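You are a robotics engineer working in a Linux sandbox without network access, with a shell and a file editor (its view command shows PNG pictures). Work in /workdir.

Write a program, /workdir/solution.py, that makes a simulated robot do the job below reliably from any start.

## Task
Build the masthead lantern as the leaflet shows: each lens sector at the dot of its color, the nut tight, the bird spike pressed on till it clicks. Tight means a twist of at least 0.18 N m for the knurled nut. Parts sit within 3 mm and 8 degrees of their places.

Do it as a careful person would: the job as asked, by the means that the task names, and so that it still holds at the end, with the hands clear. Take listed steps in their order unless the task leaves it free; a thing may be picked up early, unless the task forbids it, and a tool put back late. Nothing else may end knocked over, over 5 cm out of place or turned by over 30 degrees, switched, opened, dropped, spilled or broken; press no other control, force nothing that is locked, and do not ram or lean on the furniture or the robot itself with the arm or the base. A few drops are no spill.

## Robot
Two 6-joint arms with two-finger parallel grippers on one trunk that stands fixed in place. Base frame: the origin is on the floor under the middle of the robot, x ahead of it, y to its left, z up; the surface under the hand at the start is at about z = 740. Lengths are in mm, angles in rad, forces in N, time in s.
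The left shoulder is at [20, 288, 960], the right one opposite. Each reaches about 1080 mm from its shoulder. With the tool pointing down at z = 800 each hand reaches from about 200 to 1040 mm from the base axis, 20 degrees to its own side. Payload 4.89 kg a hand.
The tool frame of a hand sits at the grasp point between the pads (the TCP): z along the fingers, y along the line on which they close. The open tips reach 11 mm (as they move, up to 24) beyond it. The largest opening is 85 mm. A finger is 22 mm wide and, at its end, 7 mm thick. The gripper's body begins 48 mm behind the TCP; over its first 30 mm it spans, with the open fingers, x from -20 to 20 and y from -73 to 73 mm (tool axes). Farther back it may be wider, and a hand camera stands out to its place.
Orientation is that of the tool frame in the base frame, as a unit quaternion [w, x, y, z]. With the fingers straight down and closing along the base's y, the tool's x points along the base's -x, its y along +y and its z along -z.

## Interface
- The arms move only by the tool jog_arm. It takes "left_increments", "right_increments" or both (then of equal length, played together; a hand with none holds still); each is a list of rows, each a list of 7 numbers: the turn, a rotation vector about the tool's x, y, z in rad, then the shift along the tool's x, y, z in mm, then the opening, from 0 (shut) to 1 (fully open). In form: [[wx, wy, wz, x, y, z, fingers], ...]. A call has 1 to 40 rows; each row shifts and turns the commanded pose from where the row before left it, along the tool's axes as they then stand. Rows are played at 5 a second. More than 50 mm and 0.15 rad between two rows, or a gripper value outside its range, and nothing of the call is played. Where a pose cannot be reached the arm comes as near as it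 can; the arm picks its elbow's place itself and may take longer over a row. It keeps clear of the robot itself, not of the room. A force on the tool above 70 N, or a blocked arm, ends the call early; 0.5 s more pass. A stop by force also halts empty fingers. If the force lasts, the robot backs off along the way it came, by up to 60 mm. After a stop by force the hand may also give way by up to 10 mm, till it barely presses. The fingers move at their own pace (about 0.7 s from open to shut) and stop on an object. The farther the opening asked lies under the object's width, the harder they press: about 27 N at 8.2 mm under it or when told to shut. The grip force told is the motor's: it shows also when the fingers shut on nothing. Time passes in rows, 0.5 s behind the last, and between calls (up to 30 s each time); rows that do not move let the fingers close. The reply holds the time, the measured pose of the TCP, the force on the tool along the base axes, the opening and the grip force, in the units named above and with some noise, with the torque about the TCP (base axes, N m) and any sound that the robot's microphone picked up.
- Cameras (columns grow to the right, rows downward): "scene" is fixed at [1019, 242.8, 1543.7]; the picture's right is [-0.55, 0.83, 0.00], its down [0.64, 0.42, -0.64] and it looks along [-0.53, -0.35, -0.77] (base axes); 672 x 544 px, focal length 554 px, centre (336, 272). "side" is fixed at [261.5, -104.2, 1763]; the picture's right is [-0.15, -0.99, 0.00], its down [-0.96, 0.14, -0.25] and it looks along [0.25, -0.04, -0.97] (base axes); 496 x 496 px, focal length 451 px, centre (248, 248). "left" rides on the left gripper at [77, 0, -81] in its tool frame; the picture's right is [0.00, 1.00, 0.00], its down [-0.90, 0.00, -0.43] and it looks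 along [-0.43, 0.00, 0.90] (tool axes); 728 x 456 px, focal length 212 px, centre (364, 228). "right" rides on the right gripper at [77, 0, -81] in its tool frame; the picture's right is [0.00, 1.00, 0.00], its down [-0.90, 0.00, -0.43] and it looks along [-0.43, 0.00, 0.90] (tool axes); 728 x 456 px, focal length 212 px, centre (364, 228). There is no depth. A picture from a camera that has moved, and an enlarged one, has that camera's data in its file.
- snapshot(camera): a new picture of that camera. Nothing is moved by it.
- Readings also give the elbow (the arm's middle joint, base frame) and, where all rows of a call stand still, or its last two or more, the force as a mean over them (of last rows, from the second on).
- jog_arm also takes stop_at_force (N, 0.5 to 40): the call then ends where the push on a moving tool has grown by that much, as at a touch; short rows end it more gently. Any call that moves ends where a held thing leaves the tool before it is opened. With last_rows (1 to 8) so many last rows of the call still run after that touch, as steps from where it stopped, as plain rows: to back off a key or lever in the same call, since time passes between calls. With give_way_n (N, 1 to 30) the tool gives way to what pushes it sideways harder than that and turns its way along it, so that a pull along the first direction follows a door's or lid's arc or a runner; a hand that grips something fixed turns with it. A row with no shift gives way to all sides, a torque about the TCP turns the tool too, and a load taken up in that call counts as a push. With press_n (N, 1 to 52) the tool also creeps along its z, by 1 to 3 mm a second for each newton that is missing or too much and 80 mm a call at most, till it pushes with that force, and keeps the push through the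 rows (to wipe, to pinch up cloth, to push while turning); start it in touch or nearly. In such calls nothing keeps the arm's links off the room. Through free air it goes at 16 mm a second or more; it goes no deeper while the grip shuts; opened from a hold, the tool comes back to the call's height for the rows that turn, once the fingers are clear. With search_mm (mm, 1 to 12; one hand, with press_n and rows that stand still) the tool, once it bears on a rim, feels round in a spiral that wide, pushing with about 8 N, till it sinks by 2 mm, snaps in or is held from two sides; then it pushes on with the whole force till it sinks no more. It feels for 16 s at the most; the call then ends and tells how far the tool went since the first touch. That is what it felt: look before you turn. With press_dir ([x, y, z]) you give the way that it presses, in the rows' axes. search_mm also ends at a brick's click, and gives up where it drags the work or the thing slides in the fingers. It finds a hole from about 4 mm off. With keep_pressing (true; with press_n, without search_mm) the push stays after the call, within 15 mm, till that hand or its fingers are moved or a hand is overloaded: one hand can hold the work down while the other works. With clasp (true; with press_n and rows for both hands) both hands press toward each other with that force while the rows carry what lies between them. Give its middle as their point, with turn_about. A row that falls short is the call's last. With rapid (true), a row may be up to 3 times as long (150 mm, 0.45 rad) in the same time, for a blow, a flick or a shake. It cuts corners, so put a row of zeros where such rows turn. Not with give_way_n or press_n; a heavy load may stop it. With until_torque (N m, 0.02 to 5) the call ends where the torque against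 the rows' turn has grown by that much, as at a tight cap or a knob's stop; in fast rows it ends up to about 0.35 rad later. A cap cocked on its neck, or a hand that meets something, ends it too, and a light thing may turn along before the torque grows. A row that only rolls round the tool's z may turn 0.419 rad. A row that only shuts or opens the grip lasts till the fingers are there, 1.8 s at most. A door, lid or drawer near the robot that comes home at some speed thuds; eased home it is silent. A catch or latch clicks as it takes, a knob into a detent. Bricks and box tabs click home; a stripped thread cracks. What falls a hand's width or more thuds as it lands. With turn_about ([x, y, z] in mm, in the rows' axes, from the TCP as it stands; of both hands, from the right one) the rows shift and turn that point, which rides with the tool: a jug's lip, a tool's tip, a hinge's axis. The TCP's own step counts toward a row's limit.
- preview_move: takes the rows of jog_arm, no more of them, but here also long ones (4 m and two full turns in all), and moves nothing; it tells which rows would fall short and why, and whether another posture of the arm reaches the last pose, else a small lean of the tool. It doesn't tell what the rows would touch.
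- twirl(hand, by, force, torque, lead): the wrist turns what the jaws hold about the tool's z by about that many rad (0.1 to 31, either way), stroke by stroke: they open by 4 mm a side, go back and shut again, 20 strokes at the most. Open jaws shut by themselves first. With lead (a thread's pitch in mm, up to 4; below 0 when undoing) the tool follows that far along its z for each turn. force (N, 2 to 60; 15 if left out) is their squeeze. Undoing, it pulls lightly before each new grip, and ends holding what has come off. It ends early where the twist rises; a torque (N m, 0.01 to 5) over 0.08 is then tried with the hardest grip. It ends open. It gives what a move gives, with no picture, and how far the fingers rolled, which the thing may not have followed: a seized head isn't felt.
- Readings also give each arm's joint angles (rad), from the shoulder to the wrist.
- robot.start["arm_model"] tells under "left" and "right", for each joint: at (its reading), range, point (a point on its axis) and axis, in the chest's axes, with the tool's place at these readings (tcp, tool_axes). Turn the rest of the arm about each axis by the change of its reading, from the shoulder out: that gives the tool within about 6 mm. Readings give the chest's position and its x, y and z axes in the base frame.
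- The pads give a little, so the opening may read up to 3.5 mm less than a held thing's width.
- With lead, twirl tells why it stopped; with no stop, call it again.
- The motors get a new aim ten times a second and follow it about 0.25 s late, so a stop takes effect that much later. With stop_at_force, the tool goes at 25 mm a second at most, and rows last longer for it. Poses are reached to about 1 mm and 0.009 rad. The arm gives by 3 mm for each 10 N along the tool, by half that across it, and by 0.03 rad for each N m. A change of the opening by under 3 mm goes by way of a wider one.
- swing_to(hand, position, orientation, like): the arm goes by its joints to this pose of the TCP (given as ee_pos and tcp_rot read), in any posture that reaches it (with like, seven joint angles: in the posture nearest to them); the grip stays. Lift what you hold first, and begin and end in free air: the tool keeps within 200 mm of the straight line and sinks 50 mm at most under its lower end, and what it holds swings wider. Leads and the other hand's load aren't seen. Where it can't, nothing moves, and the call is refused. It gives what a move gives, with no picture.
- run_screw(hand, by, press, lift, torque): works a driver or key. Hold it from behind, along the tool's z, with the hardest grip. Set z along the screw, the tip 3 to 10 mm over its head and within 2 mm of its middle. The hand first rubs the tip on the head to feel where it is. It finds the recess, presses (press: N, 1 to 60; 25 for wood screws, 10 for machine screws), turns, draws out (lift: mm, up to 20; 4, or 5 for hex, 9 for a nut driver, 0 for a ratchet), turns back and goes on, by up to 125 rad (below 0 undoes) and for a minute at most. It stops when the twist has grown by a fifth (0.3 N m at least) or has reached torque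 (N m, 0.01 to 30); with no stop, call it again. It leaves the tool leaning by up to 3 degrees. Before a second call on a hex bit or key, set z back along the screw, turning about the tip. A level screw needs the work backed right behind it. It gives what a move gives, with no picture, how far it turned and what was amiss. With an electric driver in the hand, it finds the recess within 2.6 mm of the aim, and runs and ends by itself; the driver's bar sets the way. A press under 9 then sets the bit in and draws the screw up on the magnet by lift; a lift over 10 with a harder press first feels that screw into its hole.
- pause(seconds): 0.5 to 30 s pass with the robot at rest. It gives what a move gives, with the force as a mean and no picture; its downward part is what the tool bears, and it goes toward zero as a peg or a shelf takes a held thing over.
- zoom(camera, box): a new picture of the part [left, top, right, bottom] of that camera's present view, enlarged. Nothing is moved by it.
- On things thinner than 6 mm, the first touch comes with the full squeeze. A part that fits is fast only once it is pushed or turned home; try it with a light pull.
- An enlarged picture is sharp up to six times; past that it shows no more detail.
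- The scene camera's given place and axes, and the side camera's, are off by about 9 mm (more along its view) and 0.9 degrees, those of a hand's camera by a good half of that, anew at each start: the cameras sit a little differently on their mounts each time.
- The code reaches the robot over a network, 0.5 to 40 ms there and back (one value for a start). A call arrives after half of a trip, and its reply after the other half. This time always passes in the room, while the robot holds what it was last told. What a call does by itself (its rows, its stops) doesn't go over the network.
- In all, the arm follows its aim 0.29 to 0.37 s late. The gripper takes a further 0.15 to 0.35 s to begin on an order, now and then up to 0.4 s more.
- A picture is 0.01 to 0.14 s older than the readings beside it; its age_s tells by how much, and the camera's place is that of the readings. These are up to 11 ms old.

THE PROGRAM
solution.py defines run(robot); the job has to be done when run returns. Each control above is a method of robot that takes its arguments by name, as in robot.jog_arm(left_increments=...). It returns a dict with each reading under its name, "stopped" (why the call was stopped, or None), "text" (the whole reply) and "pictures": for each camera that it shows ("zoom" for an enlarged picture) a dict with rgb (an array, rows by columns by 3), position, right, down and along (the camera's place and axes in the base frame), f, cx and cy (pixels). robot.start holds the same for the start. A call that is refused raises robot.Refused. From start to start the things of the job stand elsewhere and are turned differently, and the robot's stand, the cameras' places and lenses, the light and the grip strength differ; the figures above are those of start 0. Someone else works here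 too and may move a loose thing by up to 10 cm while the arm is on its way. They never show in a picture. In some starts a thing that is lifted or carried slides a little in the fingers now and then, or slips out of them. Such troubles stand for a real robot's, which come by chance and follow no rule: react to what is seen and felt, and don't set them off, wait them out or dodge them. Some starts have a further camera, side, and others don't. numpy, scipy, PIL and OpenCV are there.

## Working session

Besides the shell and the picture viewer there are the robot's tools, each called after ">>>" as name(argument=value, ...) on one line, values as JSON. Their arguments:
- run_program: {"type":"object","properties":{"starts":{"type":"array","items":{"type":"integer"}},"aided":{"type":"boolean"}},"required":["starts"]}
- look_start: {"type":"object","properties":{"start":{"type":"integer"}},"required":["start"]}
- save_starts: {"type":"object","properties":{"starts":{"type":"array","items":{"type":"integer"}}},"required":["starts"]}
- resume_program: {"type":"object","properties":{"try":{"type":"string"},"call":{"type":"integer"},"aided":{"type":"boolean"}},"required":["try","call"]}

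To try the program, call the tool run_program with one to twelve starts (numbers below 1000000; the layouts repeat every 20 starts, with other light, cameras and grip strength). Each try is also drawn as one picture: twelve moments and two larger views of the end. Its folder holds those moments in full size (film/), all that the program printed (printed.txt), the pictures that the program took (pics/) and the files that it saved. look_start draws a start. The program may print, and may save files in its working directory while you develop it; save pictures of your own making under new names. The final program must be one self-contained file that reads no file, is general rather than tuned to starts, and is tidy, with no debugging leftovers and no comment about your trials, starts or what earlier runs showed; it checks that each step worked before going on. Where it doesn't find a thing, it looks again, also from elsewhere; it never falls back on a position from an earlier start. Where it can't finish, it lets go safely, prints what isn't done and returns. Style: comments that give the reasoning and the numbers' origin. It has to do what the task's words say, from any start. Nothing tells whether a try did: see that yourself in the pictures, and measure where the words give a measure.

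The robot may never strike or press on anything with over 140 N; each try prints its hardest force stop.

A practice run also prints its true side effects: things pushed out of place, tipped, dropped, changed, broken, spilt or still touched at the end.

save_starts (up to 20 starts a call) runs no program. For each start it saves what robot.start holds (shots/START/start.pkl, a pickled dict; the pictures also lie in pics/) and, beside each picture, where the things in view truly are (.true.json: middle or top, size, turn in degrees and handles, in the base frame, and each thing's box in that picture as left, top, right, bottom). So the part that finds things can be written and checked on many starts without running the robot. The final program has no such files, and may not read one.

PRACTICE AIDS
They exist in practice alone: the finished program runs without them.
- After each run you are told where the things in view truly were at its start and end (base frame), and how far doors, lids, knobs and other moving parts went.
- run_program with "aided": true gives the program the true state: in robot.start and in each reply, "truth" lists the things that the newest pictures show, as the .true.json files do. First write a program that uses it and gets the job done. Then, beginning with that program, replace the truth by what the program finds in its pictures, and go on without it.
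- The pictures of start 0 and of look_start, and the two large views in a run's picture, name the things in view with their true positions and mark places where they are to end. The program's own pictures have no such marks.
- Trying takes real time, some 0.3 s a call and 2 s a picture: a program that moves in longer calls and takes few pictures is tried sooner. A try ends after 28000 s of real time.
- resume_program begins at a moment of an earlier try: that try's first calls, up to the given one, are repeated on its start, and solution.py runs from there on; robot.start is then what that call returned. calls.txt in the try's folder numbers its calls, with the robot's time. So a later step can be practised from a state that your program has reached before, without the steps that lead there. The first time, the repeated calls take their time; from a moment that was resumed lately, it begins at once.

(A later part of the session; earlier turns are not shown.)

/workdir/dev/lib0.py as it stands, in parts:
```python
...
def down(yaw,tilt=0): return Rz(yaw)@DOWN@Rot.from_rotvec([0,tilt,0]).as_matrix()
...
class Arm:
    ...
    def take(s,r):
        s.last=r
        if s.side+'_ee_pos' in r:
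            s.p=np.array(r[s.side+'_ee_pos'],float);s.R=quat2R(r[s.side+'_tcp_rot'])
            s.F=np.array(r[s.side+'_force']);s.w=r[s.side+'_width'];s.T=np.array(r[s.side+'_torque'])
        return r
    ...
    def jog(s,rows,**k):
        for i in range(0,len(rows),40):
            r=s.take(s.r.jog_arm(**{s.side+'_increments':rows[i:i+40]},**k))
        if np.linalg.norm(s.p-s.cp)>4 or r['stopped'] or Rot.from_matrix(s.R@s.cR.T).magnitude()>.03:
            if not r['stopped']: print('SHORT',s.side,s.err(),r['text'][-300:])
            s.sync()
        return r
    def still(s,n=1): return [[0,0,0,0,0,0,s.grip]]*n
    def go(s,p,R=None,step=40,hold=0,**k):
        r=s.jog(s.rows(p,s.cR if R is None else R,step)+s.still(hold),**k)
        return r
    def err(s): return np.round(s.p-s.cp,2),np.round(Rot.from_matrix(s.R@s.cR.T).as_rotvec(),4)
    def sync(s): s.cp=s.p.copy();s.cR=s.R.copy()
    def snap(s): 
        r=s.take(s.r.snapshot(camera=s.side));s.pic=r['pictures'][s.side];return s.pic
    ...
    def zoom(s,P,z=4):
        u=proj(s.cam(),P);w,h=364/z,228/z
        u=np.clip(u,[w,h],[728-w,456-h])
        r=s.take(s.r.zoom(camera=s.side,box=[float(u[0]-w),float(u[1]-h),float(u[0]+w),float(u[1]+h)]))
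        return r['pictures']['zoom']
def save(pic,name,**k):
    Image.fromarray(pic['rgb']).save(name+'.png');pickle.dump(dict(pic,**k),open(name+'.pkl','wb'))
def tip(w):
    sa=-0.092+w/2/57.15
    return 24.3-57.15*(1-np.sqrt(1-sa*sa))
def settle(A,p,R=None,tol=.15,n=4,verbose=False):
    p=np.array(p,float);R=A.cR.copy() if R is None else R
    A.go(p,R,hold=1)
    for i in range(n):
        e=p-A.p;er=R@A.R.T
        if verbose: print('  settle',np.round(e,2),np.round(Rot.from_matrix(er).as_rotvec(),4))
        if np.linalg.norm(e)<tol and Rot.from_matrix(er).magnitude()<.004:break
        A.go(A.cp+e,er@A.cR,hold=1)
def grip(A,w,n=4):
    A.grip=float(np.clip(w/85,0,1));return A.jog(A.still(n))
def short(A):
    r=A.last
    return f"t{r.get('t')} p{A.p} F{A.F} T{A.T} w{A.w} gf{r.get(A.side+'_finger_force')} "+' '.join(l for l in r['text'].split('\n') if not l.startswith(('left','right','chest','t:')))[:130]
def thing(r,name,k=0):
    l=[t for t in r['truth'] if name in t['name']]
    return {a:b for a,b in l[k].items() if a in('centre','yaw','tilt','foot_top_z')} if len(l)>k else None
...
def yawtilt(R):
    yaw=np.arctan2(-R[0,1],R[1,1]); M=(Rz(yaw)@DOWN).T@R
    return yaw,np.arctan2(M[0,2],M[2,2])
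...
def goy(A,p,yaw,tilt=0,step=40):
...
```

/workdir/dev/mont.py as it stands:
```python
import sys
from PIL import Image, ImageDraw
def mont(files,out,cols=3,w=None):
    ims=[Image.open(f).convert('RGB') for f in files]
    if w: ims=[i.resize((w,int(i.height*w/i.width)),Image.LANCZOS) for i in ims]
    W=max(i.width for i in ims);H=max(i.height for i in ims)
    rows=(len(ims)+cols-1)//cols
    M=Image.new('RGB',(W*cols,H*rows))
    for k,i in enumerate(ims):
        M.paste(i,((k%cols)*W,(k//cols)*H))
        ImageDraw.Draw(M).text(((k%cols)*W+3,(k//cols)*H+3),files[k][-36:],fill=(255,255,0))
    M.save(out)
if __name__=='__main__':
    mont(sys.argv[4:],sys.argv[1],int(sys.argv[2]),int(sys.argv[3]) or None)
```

View /workdir/v/a.png

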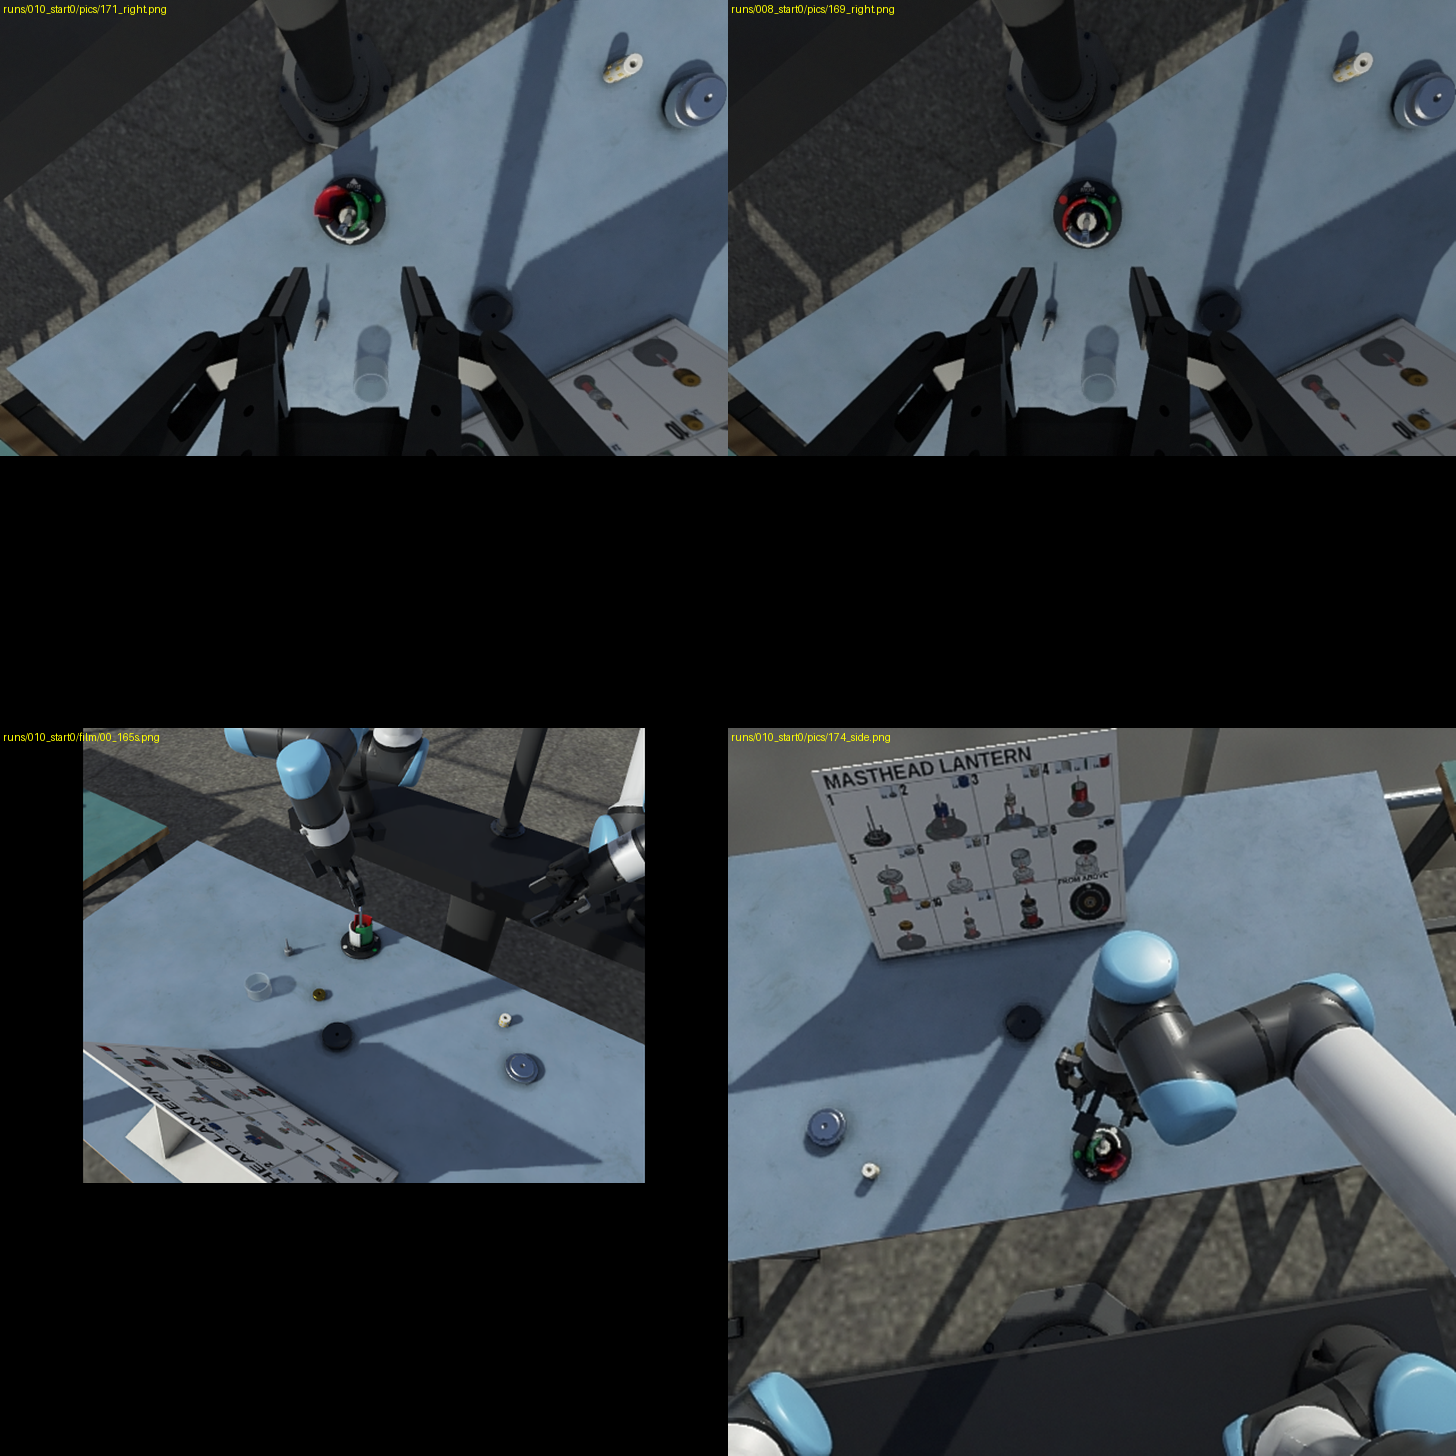

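```bash
cd /workdir; cat > solution.py <<'E'
import sys; sys.path.insert(0,'/workdir/dev')
from lib0 import *
u=lambda a:np.array([np.cos(a),np.sin(a),0])
def run(robot):
    A=Arm(robot,'right');L=Arm(robot,'left')
    b=np.array([439.8,-130.8,740])
    goy(L,[450,520,1000],0)
    def find(name,k=0):
        t=thing(robot.start,name,k);c=np.array(t['centre'])
        A.go([A.cp[0],A.cp[1],950]);goy(A,[c[0],c[1],950],0)
        A.snap();l=[x for x in A.last['truth'] if name in x['name']]
        t2=min(l,key=lambda x:np.linalg.norm(x['centre']-c))
        if t2['centre']!=t['centre']: print('MOVED',t,t2)
        return t2
    def disc(name,k,dia,tz,seat):
        A.grip=(dia+16)/85
        c=np.array(find(name,k)['centre']);zb=tz+tip(dia);A.go([c[0],c[1],950])
        settle(A,[c[0],c[1],740+zb+40],n=1)
        settle(A,[c[0],c[1],740+zb],n=1)
        grip(A,0);print(name,short(A))
        A.go([c[0],c[1],940]);A.go([b[0],b[1],940])
        settle(A,b+[0,0,134+zb+5],n=2);save(A.zoom(A.p-[0,0,20],3),name+'1')
        if name=='nut':
            A.go(A.cp-[0,0,12],stop_at_force=4,hold=2);print(short(A),A.p[2]-740-zb);return
        for i in range(3):
            A.go([A.cp[0],A.cp[1],max(740+90,740+zb+seat-2)],stop_at_force=5,hold=2);print(short(A)[:90],A.p[2]-740-zb)
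            if not A.last['stopped']:break
        grip(A,dia+10)
        A.go(A.cp+[0,0,100]);r=robot.snapshot(camera='right');print(thing(r,name,k),thing(r,'base'))
    disc('driver',0,30,12,10);disc('lamp',1,20,12,32)
    for name,dot,half,w,rc,sg in [('red',-154.75,6,41,15.2,1),('green',92.75,6,41,15.2,1),('white',-31,8,47,10.9,1)]:
        t=find(name);c=np.array(t['centre']);a=np.radians(t['yaw'])
        ax=c+u(a)*(half-25.6)
        g=ax+u(a)*rc+[0,0,22-6]
        th=-sg*np.radians(15)
        yaw=a+(np.pi if sg>0 else 0)
        R=down(yaw,th)
        off=-R@[0,0,tip(w)]
        A.grip=(w+14)/85
        goy(A,[*(g+off)[:2],950],yaw,th)
        settle(A,g+off+[0,0,25],n=1)
        settle(A,g+off,n=1)
        grip(A,0)
        A.go([A.cp[0],A.cp[1],950])
        a=np.radians(dot);yaw=a+(np.pi if sg>0 else 0);R=down(yaw,th)
        off=-R@[0,0,tip(w)]
        tgt=b+u(a)*(rc+.5)+off+[0,0,38]
        goy(A,[tgt[0],tgt[1],950],yaw,th)
        settle(A,tgt+[0,0,64],n=2);save(A.zoom(A.p+R[:,2]*20-[0,0,25],4),name+'2')
        A.go(A.cp-[0,0,36],stop_at_force=5,hold=2)
        A.go(A.cp-[0,0,12],stop_at_force=4,hold=2);print(name, 'bottom',A.p[2]-tgt[2])
        grip(A,A.w+8)
        A.go(A.cp-R[:,2]*25);A.go(A.cp+[0,0,80]);r=robot.snapshot(camera='right');print(thing(r,name),thing(r,'base'))
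    disc('deck',0,58,4,55);disc('lamp',0,20,12,74);disc('anchor',0,52,18,69);disc('hood',0,58,4,97);disc('nut',0,26,2,111)
    for i in range(6):
        A.take(robot.twirl(hand='right',by=31,lead=1.0,force=15));A.sync();print(short(A)[:70],[l for l in A.last['text'].split('\n') if not l.startswith(('left','right','chest','t:'))])
        r=robot.snapshot(camera='right');print(thing(r,'nut'),thing(r,'base'))
        if A.last['stopped']: break
E
```

```text
(no output)
```

>>> run_program(starts=[0], aided=true)

```text
start 0: the program ran to its end; ended at 284 s after 201 calls; force stops 0; side effects: lantern base is still touched; picture: runs/011_start0/film.png
truly, at the start (base frame, mm): lantern base middle [440.0, -131.0, 807.0], turned -121.0 degrees; red lens sector middle [575.0, -56.0, 762.0], turned 0.0 degrees; green lens sector middle [428.0, -286.0, 762.0], turned -151.0 degrees; white lens sector middle [579.0, -371.0, 762.0], turned -25.0 degrees; driver module middle [708.0, 95.0, 751.0], turned 16.0 degrees; lamp core middle [453.0, 218.0, 751.0], turned 71.0 degrees; lamp core middle [442.0, -4.0, 751.0], turned -146.0 degrees; middle deck middle [533.0, 281.0, 749.0], turned -105.0 degrees; anchor light lens middle [656.0, -245.0, 756.0], turned 105.0 degrees; lantern hood middle [659.0, -43.0, 747.0], turned 102.0 degrees; knurled nut middle [598.0, -131.0, 746.0], turned -155.0 degrees; bird spike middle [540.0, -258.0, 766.0], turned 109.0 degrees
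truly, at the end (base frame, mm): lantern base middle [440.0, -131.0, 807.0], turned -122.0 degrees; red lens sector middle [421.0, -138.0, 778.0], turned -158.0 degrees; green lens sector middle [438.0, -111.0, 778.0], turned 93.0 degrees; white lens sector middle [596.0, -470.0, 748.0], turned 10.0 degrees; driver module middle [440.0, -131.0, 761.0], turned 12.0 degrees; lamp core middle [439.0, -131.0, 825.0], turned 69.0 degrees; lamp core middle [440.0, -131.0, 783.0], turned -149.0 degrees; middle deck middle [439.0, -131.0, 804.0], turned -104.0 degrees; anchor light lens middle [439.0, -131.0, 825.0], turned 105.0 degrees; lantern hood middle [440.0, -130.0, 844.0], turned 103.0 degrees; knurled nut middle [440.0, -131.0, 862.0], turned 65.0 degrees; bird spike middle [540.0, -258.0, 766.0], turned 109.0 degrees
tilt': 0, 'foot_top_z': [740.0, 874.0]}
lamp t180.7 p[452.9 218.5 777. ] F[-0.6 -0.1  0.2] T[ 0.03  0.01 -0.01] w18.6 gf26.3 
t190.1 p[ 441.1 -132.   884.2] F[-2.   0.8  1. ] T[-0.01  0.07  0.02] w18.6 gf26.8 stopped 108.09708928281194
t191.1 p[ 440.2 -131.3  883.4] F[-1.   1.4 -1.8] T[ 0.02  0.01 -0.01] w18.6 gf26.8 stopped 107.29708928281187
t192.1 p[ 440.7 -132.   883.9] F[-2.3  1.5  1. ] T[0.06 0.06 0.  ] w18.6 gf26.9 stopped in 107.79708928281187
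{'centre': [440.0, -131.0, 825.0], 'yaw': 69.0, 'tilt': 0, 'foot_top_z': [814.0, 836.0]} {'centre': [440.0, -131.0, 807.0], 'yaw': -122.0, 'tilt': 0, 'foot_top_z': [740.0, 874.0]}
anchor t205.9 p[ 656.  -245.1  777.7] F[ 0.4 -0.2  0.3] T[ 0.   -0.01 -0.01] w51.6 gf27.2 
t216.6 p[ 438.8 -130.7  846.6] F[ 2.7 -0.9  3.6] T[ 0.   -0.12 -0.02] w51.6 gf26.8  68.19698469419785
{'centre': [438.0, -131.0, 825.0], 'yaw': 105.0, 'tilt': 0, 'foot_top_z': [809.0, 842.0]} {'centre': [440.0, -131.0, 807.0], 'yaw': -122.0, 'tilt': 0, 'foot_top_z': [740.0, 874.0]}
hood t230.5 p[660.2 -42.1 762.9] F[ 0.4  0.2 -0.3] T[-0.01 -0.02  0.04] w56.2 gf26.9 
SHORT right (array([-4.4 , -0.9 , -2.03]), array([-0.006, -0.   , -0.   ])) right_finger_force: 26.9
right_joint angles: [0.368, 0.103, 0.0, 2.131, 2.238, 1.571, 0.363]
right_elbow: [97.8, -400.1, 1385.5]
right joints allow a turn about the tool's z of: [2.618, -3.316]
chest position: [-0.1, -0.1, 959.9]
chest axes: [[1.0, 0.0, 0.0001], [0.0, 1.0, 0.0], [-0.0001, 0.0, 1.0]]
t239.9 p[ 441.7 -130.5  859.9] F[-1.5 -0.4 -0.2] T[-0.01  0.04 -0.03] w56.2 gf26.7 stopped 96.76509412185108
t241.1 p[ 441.8 -130.5  859.9] F[-0.5 -1.6 -0.5] T[ 0.03  0.02 -0.01] w56.2 gf26.3 stopped 96.76509412185108
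t242.1 p[ 441.8 -130.6  859.8] F[ 0.3 -0.8  1.4] T[-0.01 -0.01 -0.01] w56.2 gf26.1 stopped 96.66509412185106
{'centre': [440.0, -130.0, 844.0], 'yaw': 103.0, 'tilt': 0, 'foot_top_z': [837.0, 851.0]} {'centre': [440.0, -131.0, 807.0], 'yaw': -122.0, 'tilt': 0, 'foot_top_z': [740.0, 874.0]}
nut t255.3 p[ 598.1 -131.6  765.7] F[ 0.6 -0.9 -0.2] T[ 0.03 -0.03  0.02] w25.9 gf26.2 
t263.2 p[ 439.6 -131.1  892.7] F[-1.1 -0.3 -0.3] T[-0.04  0.02  0.  ] w25.7 gf27.2  126.92685244389892
t284.0 p[ 440.3 -130.1  892.6] F[1.  0.7 0.1] T[ 0.04 -0.01 -0.02] w5. ['fingers rolled: 2.269', 'strokes: 2', 'stopped: the grip shut on nothing']
{'centre': [440.0, -131.0, 862.0], 'yaw': 65.0, 'tilt': 0, 'foot_top_z': [857.0, 868.0]} {'centre': [440.0, -131.0, 807.0], 'yaw': -122.0, 'tilt': 0, 'foot_top_z': [740.0, 874.0]}
```

```bash
cd /workdir/runs/011_start0; head -32 printed.txt | cut -c1-170; python3 ../../dev/mont.py ../../v/a.png 3 660 white2.png deck1.png lamp1.png anchor1.png hood1.png nut1.png; tail -4 calls.txt
```

```text
driver t15.1 p[708.4  93.8 775.8] F[-0.4  1.   0.4] T[ 0.02  0.02 -0.01] w28.9 gf26.9 
t28.4 p[ 441.4 -130.4  829.8] F[-2.2 -0.8 -0.1] T[0.   0.05 0.  ] w28.9 gf26.8  54.33648440063429
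{'centre': [441.0, -130.0, 761.0], 'yaw': 13.0, 'tilt': 0, 'foot_top_z': [750.0, 772.0]} {'centre': [441.0, -130.0, 807.0], 'yaw': -121.0, 'tilt': 0, 'foot_top_z': [740.0
lamp t41.6 p[442.3  -4.6 776.2] F[-0.3 -0.5 -0.1] T[-0.01 -0.02  0.  ] w19.6 gf26.2 
t52.0 p[ 439.3 -130.3  832.9] F[ 0.8 -1.  -0.2] T[-0.01 -0.05 -0.01] w19.6 gf26.8 stopped  56.79708928281187
t53.2 p[ 439.5 -129.6  830.9] F[ 1.8 -2.6  1.7] T[-0.01 -0.02  0.02] w19.6 gf27.1  54.79708928281187
{'centre': [440.0, -130.0, 783.0], 'yaw': -153.0, 'tilt': 0, 'foot_top_z': [772.0, 794.0]} {'centre': [440.0, -131.0, 807.0], 'yaw': -122.0, 'tilt': 0, 'foot_top_z': [740
red bottom 21.12754394642957
{'centre': [422.0, -139.0, 778.0], 'yaw': -155.0, 'tilt': 0, 'foot_top_z': [756.0, 800.0]} {'centre': [440.0, -131.0, 807.0], 'yaw': -122.0, 'tilt': 0, 'foot_top_z': [740
green bottom 21.12754394642957
{'centre': [439.0, -111.0, 778.0], 'yaw': 92.0, 'tilt': 0, 'foot_top_z': [756.0, 800.0]} {'centre': [440.0, -131.0, 807.0], 'yaw': -122.0, 'tilt': 0, 'foot_top_z': [740.0
white bottom 45.715772517634605
{'centre': [596.0, -470.0, 748.0], 'yaw': 10.0, 'tilt': 90, 'foot_top_z': [736.0, 760.0]} {'centre': [440.0, -131.0, 807.0], 'yaw': -122.0, 'tilt': 0, 'foot_top_z': [740.
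deck t154.8 p[533.4 281.4 763.6] F[ 0.2 -0.4  0. ] T[ 0.03  0.03 -0.04] w56.0 gf26.5 
t166.3 p[ 438.7 -130.5  832.6] F[ 3.  -0.7  0.5] T[-0.04 -0.09  0.02] w56.0 gf26.9  69.46509412185112
{'centre': [440.0, -131.0, 804.0], 'yaw': -104.0, 'tilt': 0, 'foot_top_z': [795.0, 814.0]} {'centre': [439.0, -131.0, 807.0], 'yaw': -122.0, 'tilt': 0, 'foot_top_z': [740
lamp t180.7 p[452.9 218.5 777. ] F[-0.6 -0.1  0.2] T[ 0.03  0.01 -0.01] w18.6 gf26.3 
t190.1 p[ 441.1 -132.   884.2] F[-2.   0.8  1. ] T[-0.01  0.07  0.02] w18.6 gf26.8 stopped 108.09708928281194
t191.1 p[ 440.2 -131.3  883.4] F[-1.   1.4 -1.8] T[ 0.02  0.01 -0.01] w18.6 gf26.8 stopped 107.29708928281187
t192.1 p[ 440.7 -132.   883.9] F[-2.3  1.5  1. ] T[0.06 0.06 0.  ] w18.6 gf26.9 stopped in 107.79708928281187
{'centre': [440.0, -131.0, 825.0], 'yaw': 69.0, 'tilt': 0, 'foot_top_z': [814.0, 836.0]} {'centre': [440.0, -131.0, 807.0], 'yaw': -122.0, 'tilt': 0, 'foot_top_z': [740.0
anchor t205.9 p[ 656.  -245.1  777.7] F[ 0.4 -0.2  0.3] T[ 0.   -0.01 -0.01] w51.6 gf27.2 
t216.6 p[ 438.8 -130.7  846.6] F[ 2.7 -0.9  3.6] T[ 0.   -0.12 -0.02] w51.6 gf26.8  68.19698469419785
{'centre': [438.0, -131.0, 825.0], 'yaw': 105.0, 'tilt': 0, 'foot_top_z': [809.0, 842.0]} {'centre': [440.0, -131.0, 807.0], 'yaw': -122.0, 'tilt': 0, 'foot_top_z': [740.
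hood t230.5 p[660.2 -42.1 762.9] F[ 0.4  0.2 -0.3] T[-0.01 -0.02  0.04] w56.2 gf26.9 
SHORT right (array([-4.4 , -0.9 , -2.03]), array([-0.006, -0.   , -0.   ])) right_finger_force: 26.9
right_joint angles: [0.368, 0.103, 0.0, 2.131, 2.238, 1.571, 0.363]
right_elbow: [97.8, -400.1, 1385.5]
right joints allow a turn about the tool's z of: [2.618, -3.316]
chest position: [-0.1, -0.1, 959.9]
chest axes: [[1.0, 0.0, 0.0001], [0.0, 1.0, 0.0], [-0.0001, 0.0, 1.0]]
t239.9 p[ 441.7 -130.5  859.9] F[-1.5 -0.4 -0.2] T[-0.01  0.04 -0.03] w56.2 gf26.7 stopped 96.76509412185108
198 261.4 s zoom
199 263.2 s jog_arm
200 284.0 s twirl
201 284.0 s snapshot
```

View /workdir/v/a.png

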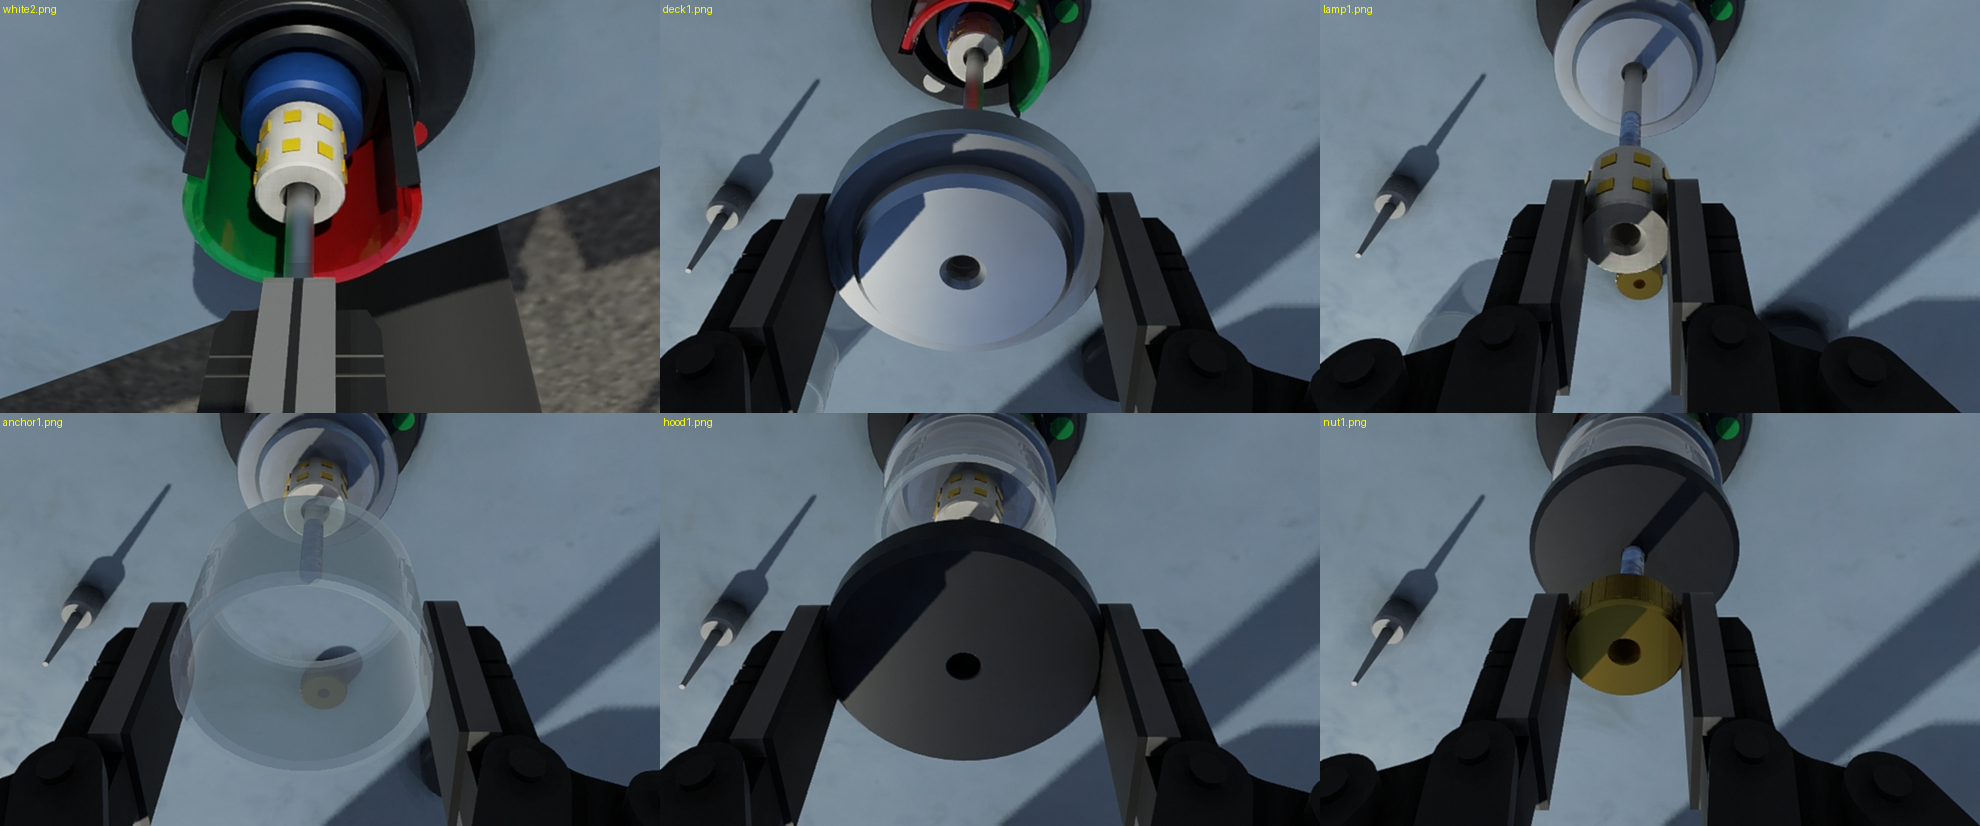

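```bash
cd /workdir; cat > solution.py <<'E'
import sys; sys.path.insert(0,'/workdir/dev')
from lib0 import *
def run(robot):
    A=Arm(robot,'right');L=Arm(robot,'left')
    def msg(): return [l for l in A.last['text'].split('\n') if not l.startswith(('left','right','chest','t:'))]
    def st():
        r=robot.snapshot(camera='right');print('   ',thing(r,'nut'),thing(r,'base'),thing(r,'spike'));return r
    r=st();b=np.array(thing(r,'base')['centre']);b[2]=740
    grip(A,36);goy(A,b+[0,0,150],0)
    settle(A,b+[0,0,119+tip(26)],n=2);grip(A,0);print(short(A))
    for i in range(3):
        A.take(robot.twirl(hand='right',by=20,lead=1.0,force=15));A.sync();print(short(A)[:70],msg());st()
        if A.last['stopped']: break
    A.grip=36/85
    goy(A,A.p,1.5);settle(A,b+[0,0,113.5+tip(26)],n=1);grip(A,0);print(short(A));st()
    for i in range(6):
        A.jog([[0,0,.1,0,0,0,0]]*3+A.still(2),press_n=20,until_torque=.3);A.sync();print(short(A)[:90],msg(),yawtilt(A.R)[0]);st()
E
```

```text
(no output)
```

>>> resume_program(try="runs/011_start0", call=201, aided=true)

```text
start 0: the program ran to its end; ended at 299 s after 26 calls; force stops 7, the hardest at 78 N; side effects: lantern base is still touched; lantern driver is still touched; picture: runs/012_start0/film.png
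truly, at the start (base frame, mm): lantern base middle [440.0, -131.0, 807.0], turned -121.0 degrees; red lens sector middle [575.0, -56.0, 762.0], turned 0.0 degrees; green lens sector middle [428.0, -286.0, 762.0], turned -151.0 degrees; white lens sector middle [579.0, -371.0, 762.0], turned -25.0 degrees; driver module middle [708.0, 95.0, 751.0], turned 16.0 degrees; lamp core middle [453.0, 218.0, 751.0], turned 71.0 degrees; lamp core middle [442.0, -4.0, 751.0], turned -146.0 degrees; middle deck middle [533.0, 281.0, 749.0], turned -105.0 degrees; anchor light lens middle [656.0, -245.0, 756.0], turned 105.0 degrees; lantern hood middle [659.0, -43.0, 747.0], turned 102.0 degrees; knurled nut middle [598.0, -131.0, 746.0], turned -155.0 degrees; bird spike middle [540.0, -258.0, 766.0], turned 109.0 degrees
truly, at the end (base frame, mm): lantern base middle [423.0, -151.0, 813.0], turned -154.0 degrees; red lens sector middle [575.0, -56.0, 762.0], turned 0.0 degrees; green lens sector middle [428.0, -286.0, 762.0], turned -151.0 degrees; white lens sector middle [579.0, -371.0, 762.0], turned -25.0 degrees; driver module middle [428.0, -155.0, 768.0], turned -24.0 degrees; lamp core middle [453.0, 218.0, 751.0], turned 71.0 degrees; lamp core middle [442.0, -4.0, 751.0], turned -146.0 degrees; middle deck middle [533.0, 281.0, 749.0], turned -105.0 degrees; anchor light lens middle [656.0, -245.0, 756.0], turned 105.0 degrees; lantern hood middle [685.0, -33.0, 747.0], turned 92.0 degrees; knurled nut middle [598.0, -131.0, 746.0], turned -155.0 degrees; bird spike middle [540.0, -258.0, 766.0], turned 109.0 degrees
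40.0, -258.0, 766.0], 'yaw': 109.0, 'tilt': 0, 'foot_top_z': [740.0, 792.0]}
SHORT right (array([  0. ,  -0.7, -15.5]), array([-0.003 ,  0.003 , -0.2976])) _joint angles: [0.361, 0.286, 0.0, 2.204, 2.485, 1.573, 0.059]
right_elbow: [168.6, -370.7, 1366.1]
right joints allow a turn about the tool's z of: [2.967, -2.967]
chest position: [0.0, -0.1, 959.9]
chest axes: [[1.0, 0.0, 0.0], [0.0, 1.0, 0.0], [0.0, 0.0, 1.0]]
stops so far: 7, the hardest at 78 N
t295.7 p[ 439.4 -134.   813. ] F[1.4 0.4 0.2] T[0.01 0.04 0.02] w0.0 gf21.8 stops so far:  ['stops so far: 7, the hardest at 78 N'] 0.30105000925209585
    {'centre': [598.0, -131.0, 746.0], 'yaw': -155.0, 'tilt': 0, 'foot_top_z': [740.0, 751.0]} {'centre': [430.0, -156.0, 811.0], 'yaw': -152.0, 'tilt': 5, 'foot_top_z': [738.0, 884.0]} {'centre': [540.0, -258.0, 766.0], 'yaw': 109.0, 'tilt': 0, 'foot_top_z': [740.0, 792.0]}
SHORT right (array([  2.9,   0.6, -14.5]), array([-0.0074,  0.0044, -0.299 ]))  angles: [0.363, 0.328, 0.0, 2.201, 2.513, 1.576, 0.36]
right_elbow: [183.9, -363.4, 1362.6]
right joints allow a turn about the tool's z of: [2.618, -3.316]
chest position: [0.0, -0.0, 959.9]
chest axes: [[1.0, 0.0, 0.0], [0.0, 1.0, -0.0001], [0.0, 0.0001, 1.0]]
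stops so far: 7, the hardest at 78 N
t297.4 p[ 442.3 -133.4  798.5] F[ 5.7  0.4 13.5] T[-0.4   0.49  0.15] w0.0 gf22.0 stops so ['stops so far: 7, the hardest at 78 N'] 0.0020499991782923425
    {'centre': [598.0, -131.0, 746.0], 'yaw': -155.0, 'tilt': 0, 'foot_top_z': [740.0, 751.0]} {'centre': [428.0, -153.0, 811.0], 'yaw': -147.0, 'tilt': 5, 'foot_top_z': [738.0, 884.0]} {'centre': [540.0, -258.0, 766.0], 'yaw': 109.0, 'tilt': 0, 'foot_top_z': [740.0, 792.0]}
SHORT right (array([ 0.2, -1.4, -2.9]), array([-0.0016, -0.0034, -0.2991])) [0.358, 0.333, 0.0, 2.204, 2.525, 1.574, 0.654]
right_elbow: [184.1, -364.6, 1362.3]
right joints allow a turn about the tool's z of: [2.269, -3.665]
chest position: [-0.1, -0.1, 959.9]
chest axes: [[1.0, 0.0, 0.0001], [0.0, 1.0, 0.0001], [-0.0001, -0.0001, 1.0]]
stops so far: 7, the hardest at 78 N
t299.0 p[ 442.5 -134.8  795.6] F[ 7.7 -6.2 20.5] T[-0.11  0.62  0.25] w0.0 gf21.8 stops so ['stops so far: 7, the hardest at 78 N'] -0.2970520354843772
    {'centre': [598.0, -131.0, 746.0], 'yaw': -155.0, 'tilt': 0, 'foot_top_z': [740.0, 751.0]} {'centre': [423.0, -151.0, 813.0], 'yaw': -154.0, 'tilt': 8, 'foot_top_z': [738.0, 888.0]} {'centre': [540.0, -258.0, 766.0], 'yaw': 109.0, 'tilt': 0, 'foot_top_z': [740.0, 792.0]}
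```

```bash
cd /workdir; python3 - <<'E'
s=open('runs/011_start0/solution.py').read()
s=s[:s.index("    for i in range(6):")]
s=s.replace("""        settle(A,g+off+[0,0,25],n=1)
""","""        settle(A,g+off+[0,0,25],n=1);A.snap();print('at',name,thing(A.last,name))
""").replace("        grip(A,0)\n        A.go([A.cp[0],A.cp[1],950])","        grip(A,0);print(short(A));A.go([A.cp[0],A.cp[1],950]);A.snap();print('lifted',thing(A.last,name))")
s=s.replace("A.go(A.cp-[0,0,12],stop_at_force=4,hold=2);print(short(A),A.p[2]-740-zb);return","A.go(A.cp-[0,0,26],stop_at_force=4,hold=2);print(short(A),A.p[2]-740-zb);return")
s+='''
    def msg(): return [l for l in A.last['text'].split('\\n') if not l.startswith(('left','right','chest','t:'))]
    def st():
        r=robot.snapshot(camera='right');print('   ',thing(r,'nut'),thing(r,'base'),thing(r,'spike'));return r
    st()
    for i in range(3):
        A.take(robot.twirl(hand='right',by=20,lead=1.0,force=15));A.sync();print(short(A)[:70],msg());st()
        if A.last['stopped']: break
    A.grip=36/85
    goy(A,A.p,1.5);settle(A,b+[0,0,113.5+tip(26)],n=1);grip(A,0);print(short(A));st()
    for i in range(5):
        A.jog([[0,0,.1,0,0,0,0]]*3+A.still(2),press_n=15,until_torque=.3);A.sync();print(short(A)[:90],msg(),yawtilt(A.R)[0]);st()
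        if abs(A.T[2])>.25 or A.last['stopped']:break
    grip(A,40);st();A.go(A.cp+[0,0,60])
    A.grip=36/85
    c=np.array(find('spike')['centre']);zb=3+tip(18)
    settle(A,[c[0],c[1],740+zb+50],n=1);save(A.zoom(c,4),'spike0');settle(A,[c[0],c[1],740+zb],n=1);grip(A,0);print(short(A))
    A.go([c[0],c[1],940]);A.go([b[0],b[1],940])
    settle(A,b+[0,0,134+zb+5],n=2);save(A.zoom(A.p-[0,0,20],4),'spike1')
    for f in (4,8,15,25):
        A.go([A.cp[0],A.cp[1],740+zb+115],stop_at_force=f,hold=2);print(short(A)[:90],A.p[2]-740-zb,msg());st()
        if 'click' in A.last['text']:break
    grip(A,36);A.go(A.cp+[0,0,60]);st()
'''
open('solution.py','w').write(s)
s=open('dev/lib0.py').read()
s=s.replace("print('SHORT',s.side,s.err(),r['text'][-300:])","print('SHORT',s.side,s.err())")
open('dev/lib0.py','w').write(s)
E
```

```text
(no output)
```

>>> run_program(starts=[0], aided=true)

```text
start 0: the program ran to its end; ended at 522 s after 260 calls; force stops 0; side effects: none; picture: runs/013_start0/film.png
truly, at the start (base frame, mm): lantern base middle [440.0, -131.0, 807.0], turned -121.0 degrees; red lens sector middle [575.0, -56.0, 762.0], turned 0.0 degrees; green lens sector middle [428.0, -286.0, 762.0], turned -151.0 degrees; white lens sector middle [579.0, -371.0, 762.0], turned -25.0 degrees; driver module middle [708.0, 95.0, 751.0], turned 16.0 degrees; lamp core middle [453.0, 218.0, 751.0], turned 71.0 degrees; lamp core middle [442.0, -4.0, 751.0], turned -146.0 degrees; middle deck middle [533.0, 281.0, 749.0], turned -105.0 degrees; anchor light lens middle [656.0, -245.0, 756.0], turned 105.0 degrees; lantern hood middle [659.0, -43.0, 747.0], turned 102.0 degrees; knurled nut middle [598.0, -131.0, 746.0], turned -155.0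 degrees; bird spike middle [540.0, -258.0, 766.0], turned 109.0 degrees
truly, at the end (base frame, mm): lantern base middle [439.0, -132.0, 807.0], turned 97.0 degrees; red lens sector middle [449.0, -114.0, 778.0], turned 62.0 degrees; green lens sector middle [452.0, -148.0, 778.0], turned -52.0 degrees; white lens sector middle [421.0, -133.0, 778.0], turned -175.0 degrees; driver module middle [708.0, 95.0, 751.0], turned 15.0 degrees; lamp core middle [439.0, -131.0, 825.0], turned -78.0 degrees; lamp core middle [439.0, -132.0, 761.0], turned 68.0 degrees; middle deck middle [439.0, -131.0, 804.0], turned 108.0 degrees; anchor light lens middle [439.0, -131.0, 825.0], turned -45.0 degrees; lantern hood middle [439.0, -131.0, 844.0], turned -45.0 degrees; knurled nut middle [439.0, -132.0, 856.0], turned -10.0 degrees; bird spike middle [439.0, -132.0, 891.0], turned 112.0 degrees
  0.5] T[-0.02  0.   -0.01] w17.7 gf26.8 
t515.1 p[ 440.  -131.2  892. ] F[-0.7 -0.3 -1.5] T[ 0.08 -0.04  0.01] w17.7 gf26.7 heard:  124.82265183124855 ['heard: snap', "stopped in row 1 (right hand): the force on the tool changed by as much as was asked; the commanded pose now lies on the row's line, as far along as the tool got"]
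    {'centre': [439.0, -131.0, 856.0], 'yaw': -10.0, 'tilt': 0, 'foot_top_z': [851.0, 862.0]} {'centre': [439.0, -131.0, 807.0], 'yaw': 96.0, 'tilt': 0, 'foot_top_z': [740.0, 874.0]} {'centre': [439.0, -131.0, 891.0], 'yaw': 110.0, 'tilt': 0, 'foot_top_z': [865.0, 917.0]}
t516.2 p[ 439.9 -131.5  891.9] F[-0.7  0.  -0.8] T[ 0.09 -0.01  0.02] w17.7 gf26.4 stopped 124.72265183124853 ["stopped in row 2 (right hand): the force on the tool changed by as much as was asked; the commanded pose now lies on the row's line, as far along as the tool got"]
    {'centre': [439.0, -132.0, 856.0], 'yaw': -10.0, 'tilt': 0, 'foot_top_z': [851.0, 862.0]} {'centre': [439.0, -132.0, 807.0], 'yaw': 97.0, 'tilt': 0, 'foot_top_z': [740.0, 874.0]} {'centre': [439.0, -132.0, 891.0], 'yaw': 111.0, 'tilt': 0, 'foot_top_z': [865.0, 917.0]}
t517.4 p[ 439.9 -131.5  891.7] F[0.8 0.4 0.2] T[ 0.05 -0.03  0.  ] w17.7 gf26.6 stopped in 124.5226518312486 ["stopped in row 2 (right hand): the force on the tool changed by as much as was asked; the commanded pose now lies on the row's line, as far along as the tool got"]
    {'centre': [439.0, -132.0, 856.0], 'yaw': -10.0, 'tilt': 0, 'foot_top_z': [851.0, 862.0]} {'centre': [439.0, -132.0, 807.0], 'yaw': 97.0, 'tilt': 0, 'foot_top_z': [740.0, 874.0]} {'centre': [439.0, -132.0, 891.0], 'yaw': 111.0, 'tilt': 0, 'foot_top_z': [865.0, 917.0]}
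SHORT right (array([0.2 , 0.2 , 9.12]), array([-0.   , -0.002,  0.   ]))
t518.8 p[ 440.1 -131.3  891.3] F[-3.6 -2.  21.1] T[-0.03  0.07 -0.04] w17.7 gf26.9  124.1226518312485 []
    {'centre': [439.0, -132.0, 856.0], 'yaw': -10.0, 'tilt': 0, 'foot_top_z': [851.0, 862.0]} {'centre': [439.0, -132.0, 807.0], 'yaw': 97.0, 'tilt': 0, 'foot_top_z': [740.0, 874.0]} {'centre': [439.0, -132.0, 891.0], 'yaw': 112.0, 'tilt': 0, 'foot_top_z': [865.0, 917.0]}
SHORT right (array([ 0.6, -2.2, -9.1]), array([-0.002,  0.   ,  0.   ]))
    {'centre': [439.0, -132.0, 856.0], 'yaw': -10.0, 'tilt': 0, 'foot_top_z': [851.0, 862.0]} {'centre': [439.0, -132.0, 807.0], 'yaw': 97.0, 'tilt': 0, 'foot_top_z': [740.0, 874.0]} {'centre': [439.0, -132.0, 891.0], 'yaw': 112.0, 'tilt': 0, 'foot_top_z': [865.0, 917.0]}
```

```bash
cd /workdir; sed "s/'centre'//g; s/'foot_top_z'//g; s/\.0\b//g" runs/013_start0/printed.txt | grep -v "^t[0-9]" | cut -c1-200 | head -40 | grep -i -E "white|lifted|MOVED|SHORT"; sed "s/'centre'//g; s/'foot_top_z'//g; s/\.0\b//g" runs/013_start0/printed.txt | awk '/^nut/{f=1} f' | cut -c1-330 | head -24
```

```text
lifted {: [575, -58, 912], 'yaw': 0, 'tilt': 0, : [890, 934]}
lifted {: [429, -288, 912], 'yaw': -151, 'tilt': 0, : [890, 934]}
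at white {: [579, -371, 762], 'yaw': -25, 'tilt': 0, : [740, 784]}
lifted {: [581, -370, 911], 'yaw': -25, 'tilt': 1, : [889, 934]}
white bottom 21.41577251763465
SHORT right (array([ 0.7 ,  0.2 , -1.65]), array([ 3.700e-03,  2.000e-04, -2.944e-01]))
SHORT right (array([ 0.4, -0.2, -0.3]), array([-1.000e-04,  2.200e-03, -2.932e-01]))
SHORT right (array([ 0.1, -0.3, -0.2]), array([ 0.0008,  0.0003, -0.3   ]))
SHORT right (array([-0.5, -0.3, -0.1]), array([-0.0016,  0.0015, -0.2981]))
SHORT right (array([0.1, 0.5, 0. ]), array([ 0.0023,  0.002 , -0.3032]))
nut t259.6 p[ 597.6 -130.3  765.4] F[ 0.2 -0.2  0.1] T[0.03 0.01 0.01] w26.1 gf26.5 
t267.7 p[ 439.8 -130.7  882.1] F[0.  0.4 0.2] T[ 0.03 -0.06  0.01] w26.1 gf27.2 stopped in row 2 (right hand): the force on the tool changed by as much as was asked; the commanded pose now lies on the row's lin 116.3268524438989
    {: [440, -131, 862], 'yaw': -155, 'tilt': 0, : [857, 868]} {: [440, -131, 807], 'yaw': -121, 'tilt': 0, : [740, 874]} {: [540, -258, 766], 'yaw': 109, 'tilt': 0, : [740, 792]}
t331.9 p[ 439.3 -131.8  880.7] F[-0.2  0.2  0.2] T[ 0.01 -0.01  0.02]  ['fingers rolled: 17.977', 'strokes: 7']
    {: [440, -131, 859], 'yaw': -107, 'tilt': 0, : [854, 865]} {: [440, -131, 807], 'yaw': -142, 'tilt': 0, : [740, 874]} {: [540, -258, 766], 'yaw': 109, 'tilt': 0, : [740, 792]}
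t395.4 p[ 439.2 -131.4  879.6] F[-0.2  0.5 -0.3] T[-0.03  0.02  0.  ]  ['fingers rolled: 15.708', 'strokes: 6']
    {: [439, -131, 857], 'yaw': 72, 'tilt': 0, : [851, 862]} {: [439, -131, 807], 'yaw': -144, 'tilt': 0, : [740, 874]} {: [540, -258, 766], 'yaw': 109, 'tilt': 0, : [740, 792]}
t475.1 p[ 437.2 -132.4  878.5] F[-0.3 -0.4  1.5] T[0.01 0.03 0.04] w39 ['fingers rolled: 11.03', 'strokes: 9']
    {: [438, -133, 856], 'yaw': 63, 'tilt': 0, : [851, 862]} {: [438, -133, 807], 'yaw': 102, 'tilt': 0, : [740, 874]} {: [540, -258, 766], 'yaw': 109, 'tilt': 0, : [740, 792]}
t483.1 p[ 438.7 -131.4  876.9] F[-2.6  0.1  1.4] T[-0.01  0.12  0.02] w25.5 gf26.9 
    {: [439, -133, 857], 'yaw': 63, 'tilt': 0, : [851, 862]} {: [438, -133, 807], 'yaw': 102, 'tilt': 0, : [740, 875]} {: [540, -258, 766], 'yaw': 109, 'tilt': 0, : [740, 792]}
SHORT right (array([ 0.7 ,  0.2 , -1.65]), array([ 3.700e-03,  2.000e-04, -2.944e-01]))
t485.1 p[ 440.2 -130.7  875.1] F[-0.7  0.7 13.7] T[-0.02  0.08  0.03] w25.1 gf26.7  [] 1.2026036385994026
    {: [440, -132, 856], 'yaw': 55, 'tilt': 0, : [851, 862]} {: [440, -132, 807], 'yaw': 99, 'tilt': 0, : [740, 874]} {: [540, -258, 766], 'yaw': 109, 'tilt': 0, : [740, 792]}
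SHORT right (array([ 0.4, -0.2, -0.3]), array([-1.000e-04,  2.200e-03, -2.932e-01]))
t487.2 p[ 440.6 -130.9  874.8] F[ 0.  -0.9 14.4] T[-0.06  0.12  0.18] w25.1 gf27.4  [] 0.9093914955770797
    {: [440, -132, 856], 'yaw': 39, 'tilt': 0, : [851, 862]} {: [440, -132, 807], 'yaw': 99, 'tilt': 0, : [740, 874]} {: [540, -258, 766], 'yaw': 109, 'tilt': 0, : [740, 792]}
SHORT right (array([ 0.1, -0.3, -0.2]), array([ 0.0008,  0.0003, -0.3   ]))
t489.2 p[ 440.7 -131.2  874.6] F[ 1.2 -3.5 14.7] T[0.04 0.16 0.19] w25.1 gf27.3  [] 0.6093436806295366
    {: [440, -132, 856], 'yaw': 22, 'tilt': 0, : [851, 862]} {: [440, -132, 807], 'yaw': 99, 'tilt': 0, : [740, 874]} {: [540, -258, 766], 'yaw': 109, 'tilt': 0, : [740, 792]}
SHORT right (array([-0.5, -0.3, -0.1]), array([-0.0016,  0.0015, -0.2981]))
t491.3 p[ 440.2 -131.5  874.5] F[-0.4 -3.4 15.2] T[-0.05  0.16  0.24] w25.1 gf26.6  [] 0.31122366891212794
    {: [439, -132, 856], 'yaw': 5, 'tilt': 0, : [851, 862]} {: [439, -132, 807], 'yaw': 98, 'tilt': 0, : [740, 874]} {: [540, -258, 766], 'yaw': 109, 'tilt': 0, : [740, 792]}
SHORT right (array([0.1, 0.5, 0. ]), array([ 0.0023,  0.002 , -0.3032]))
```

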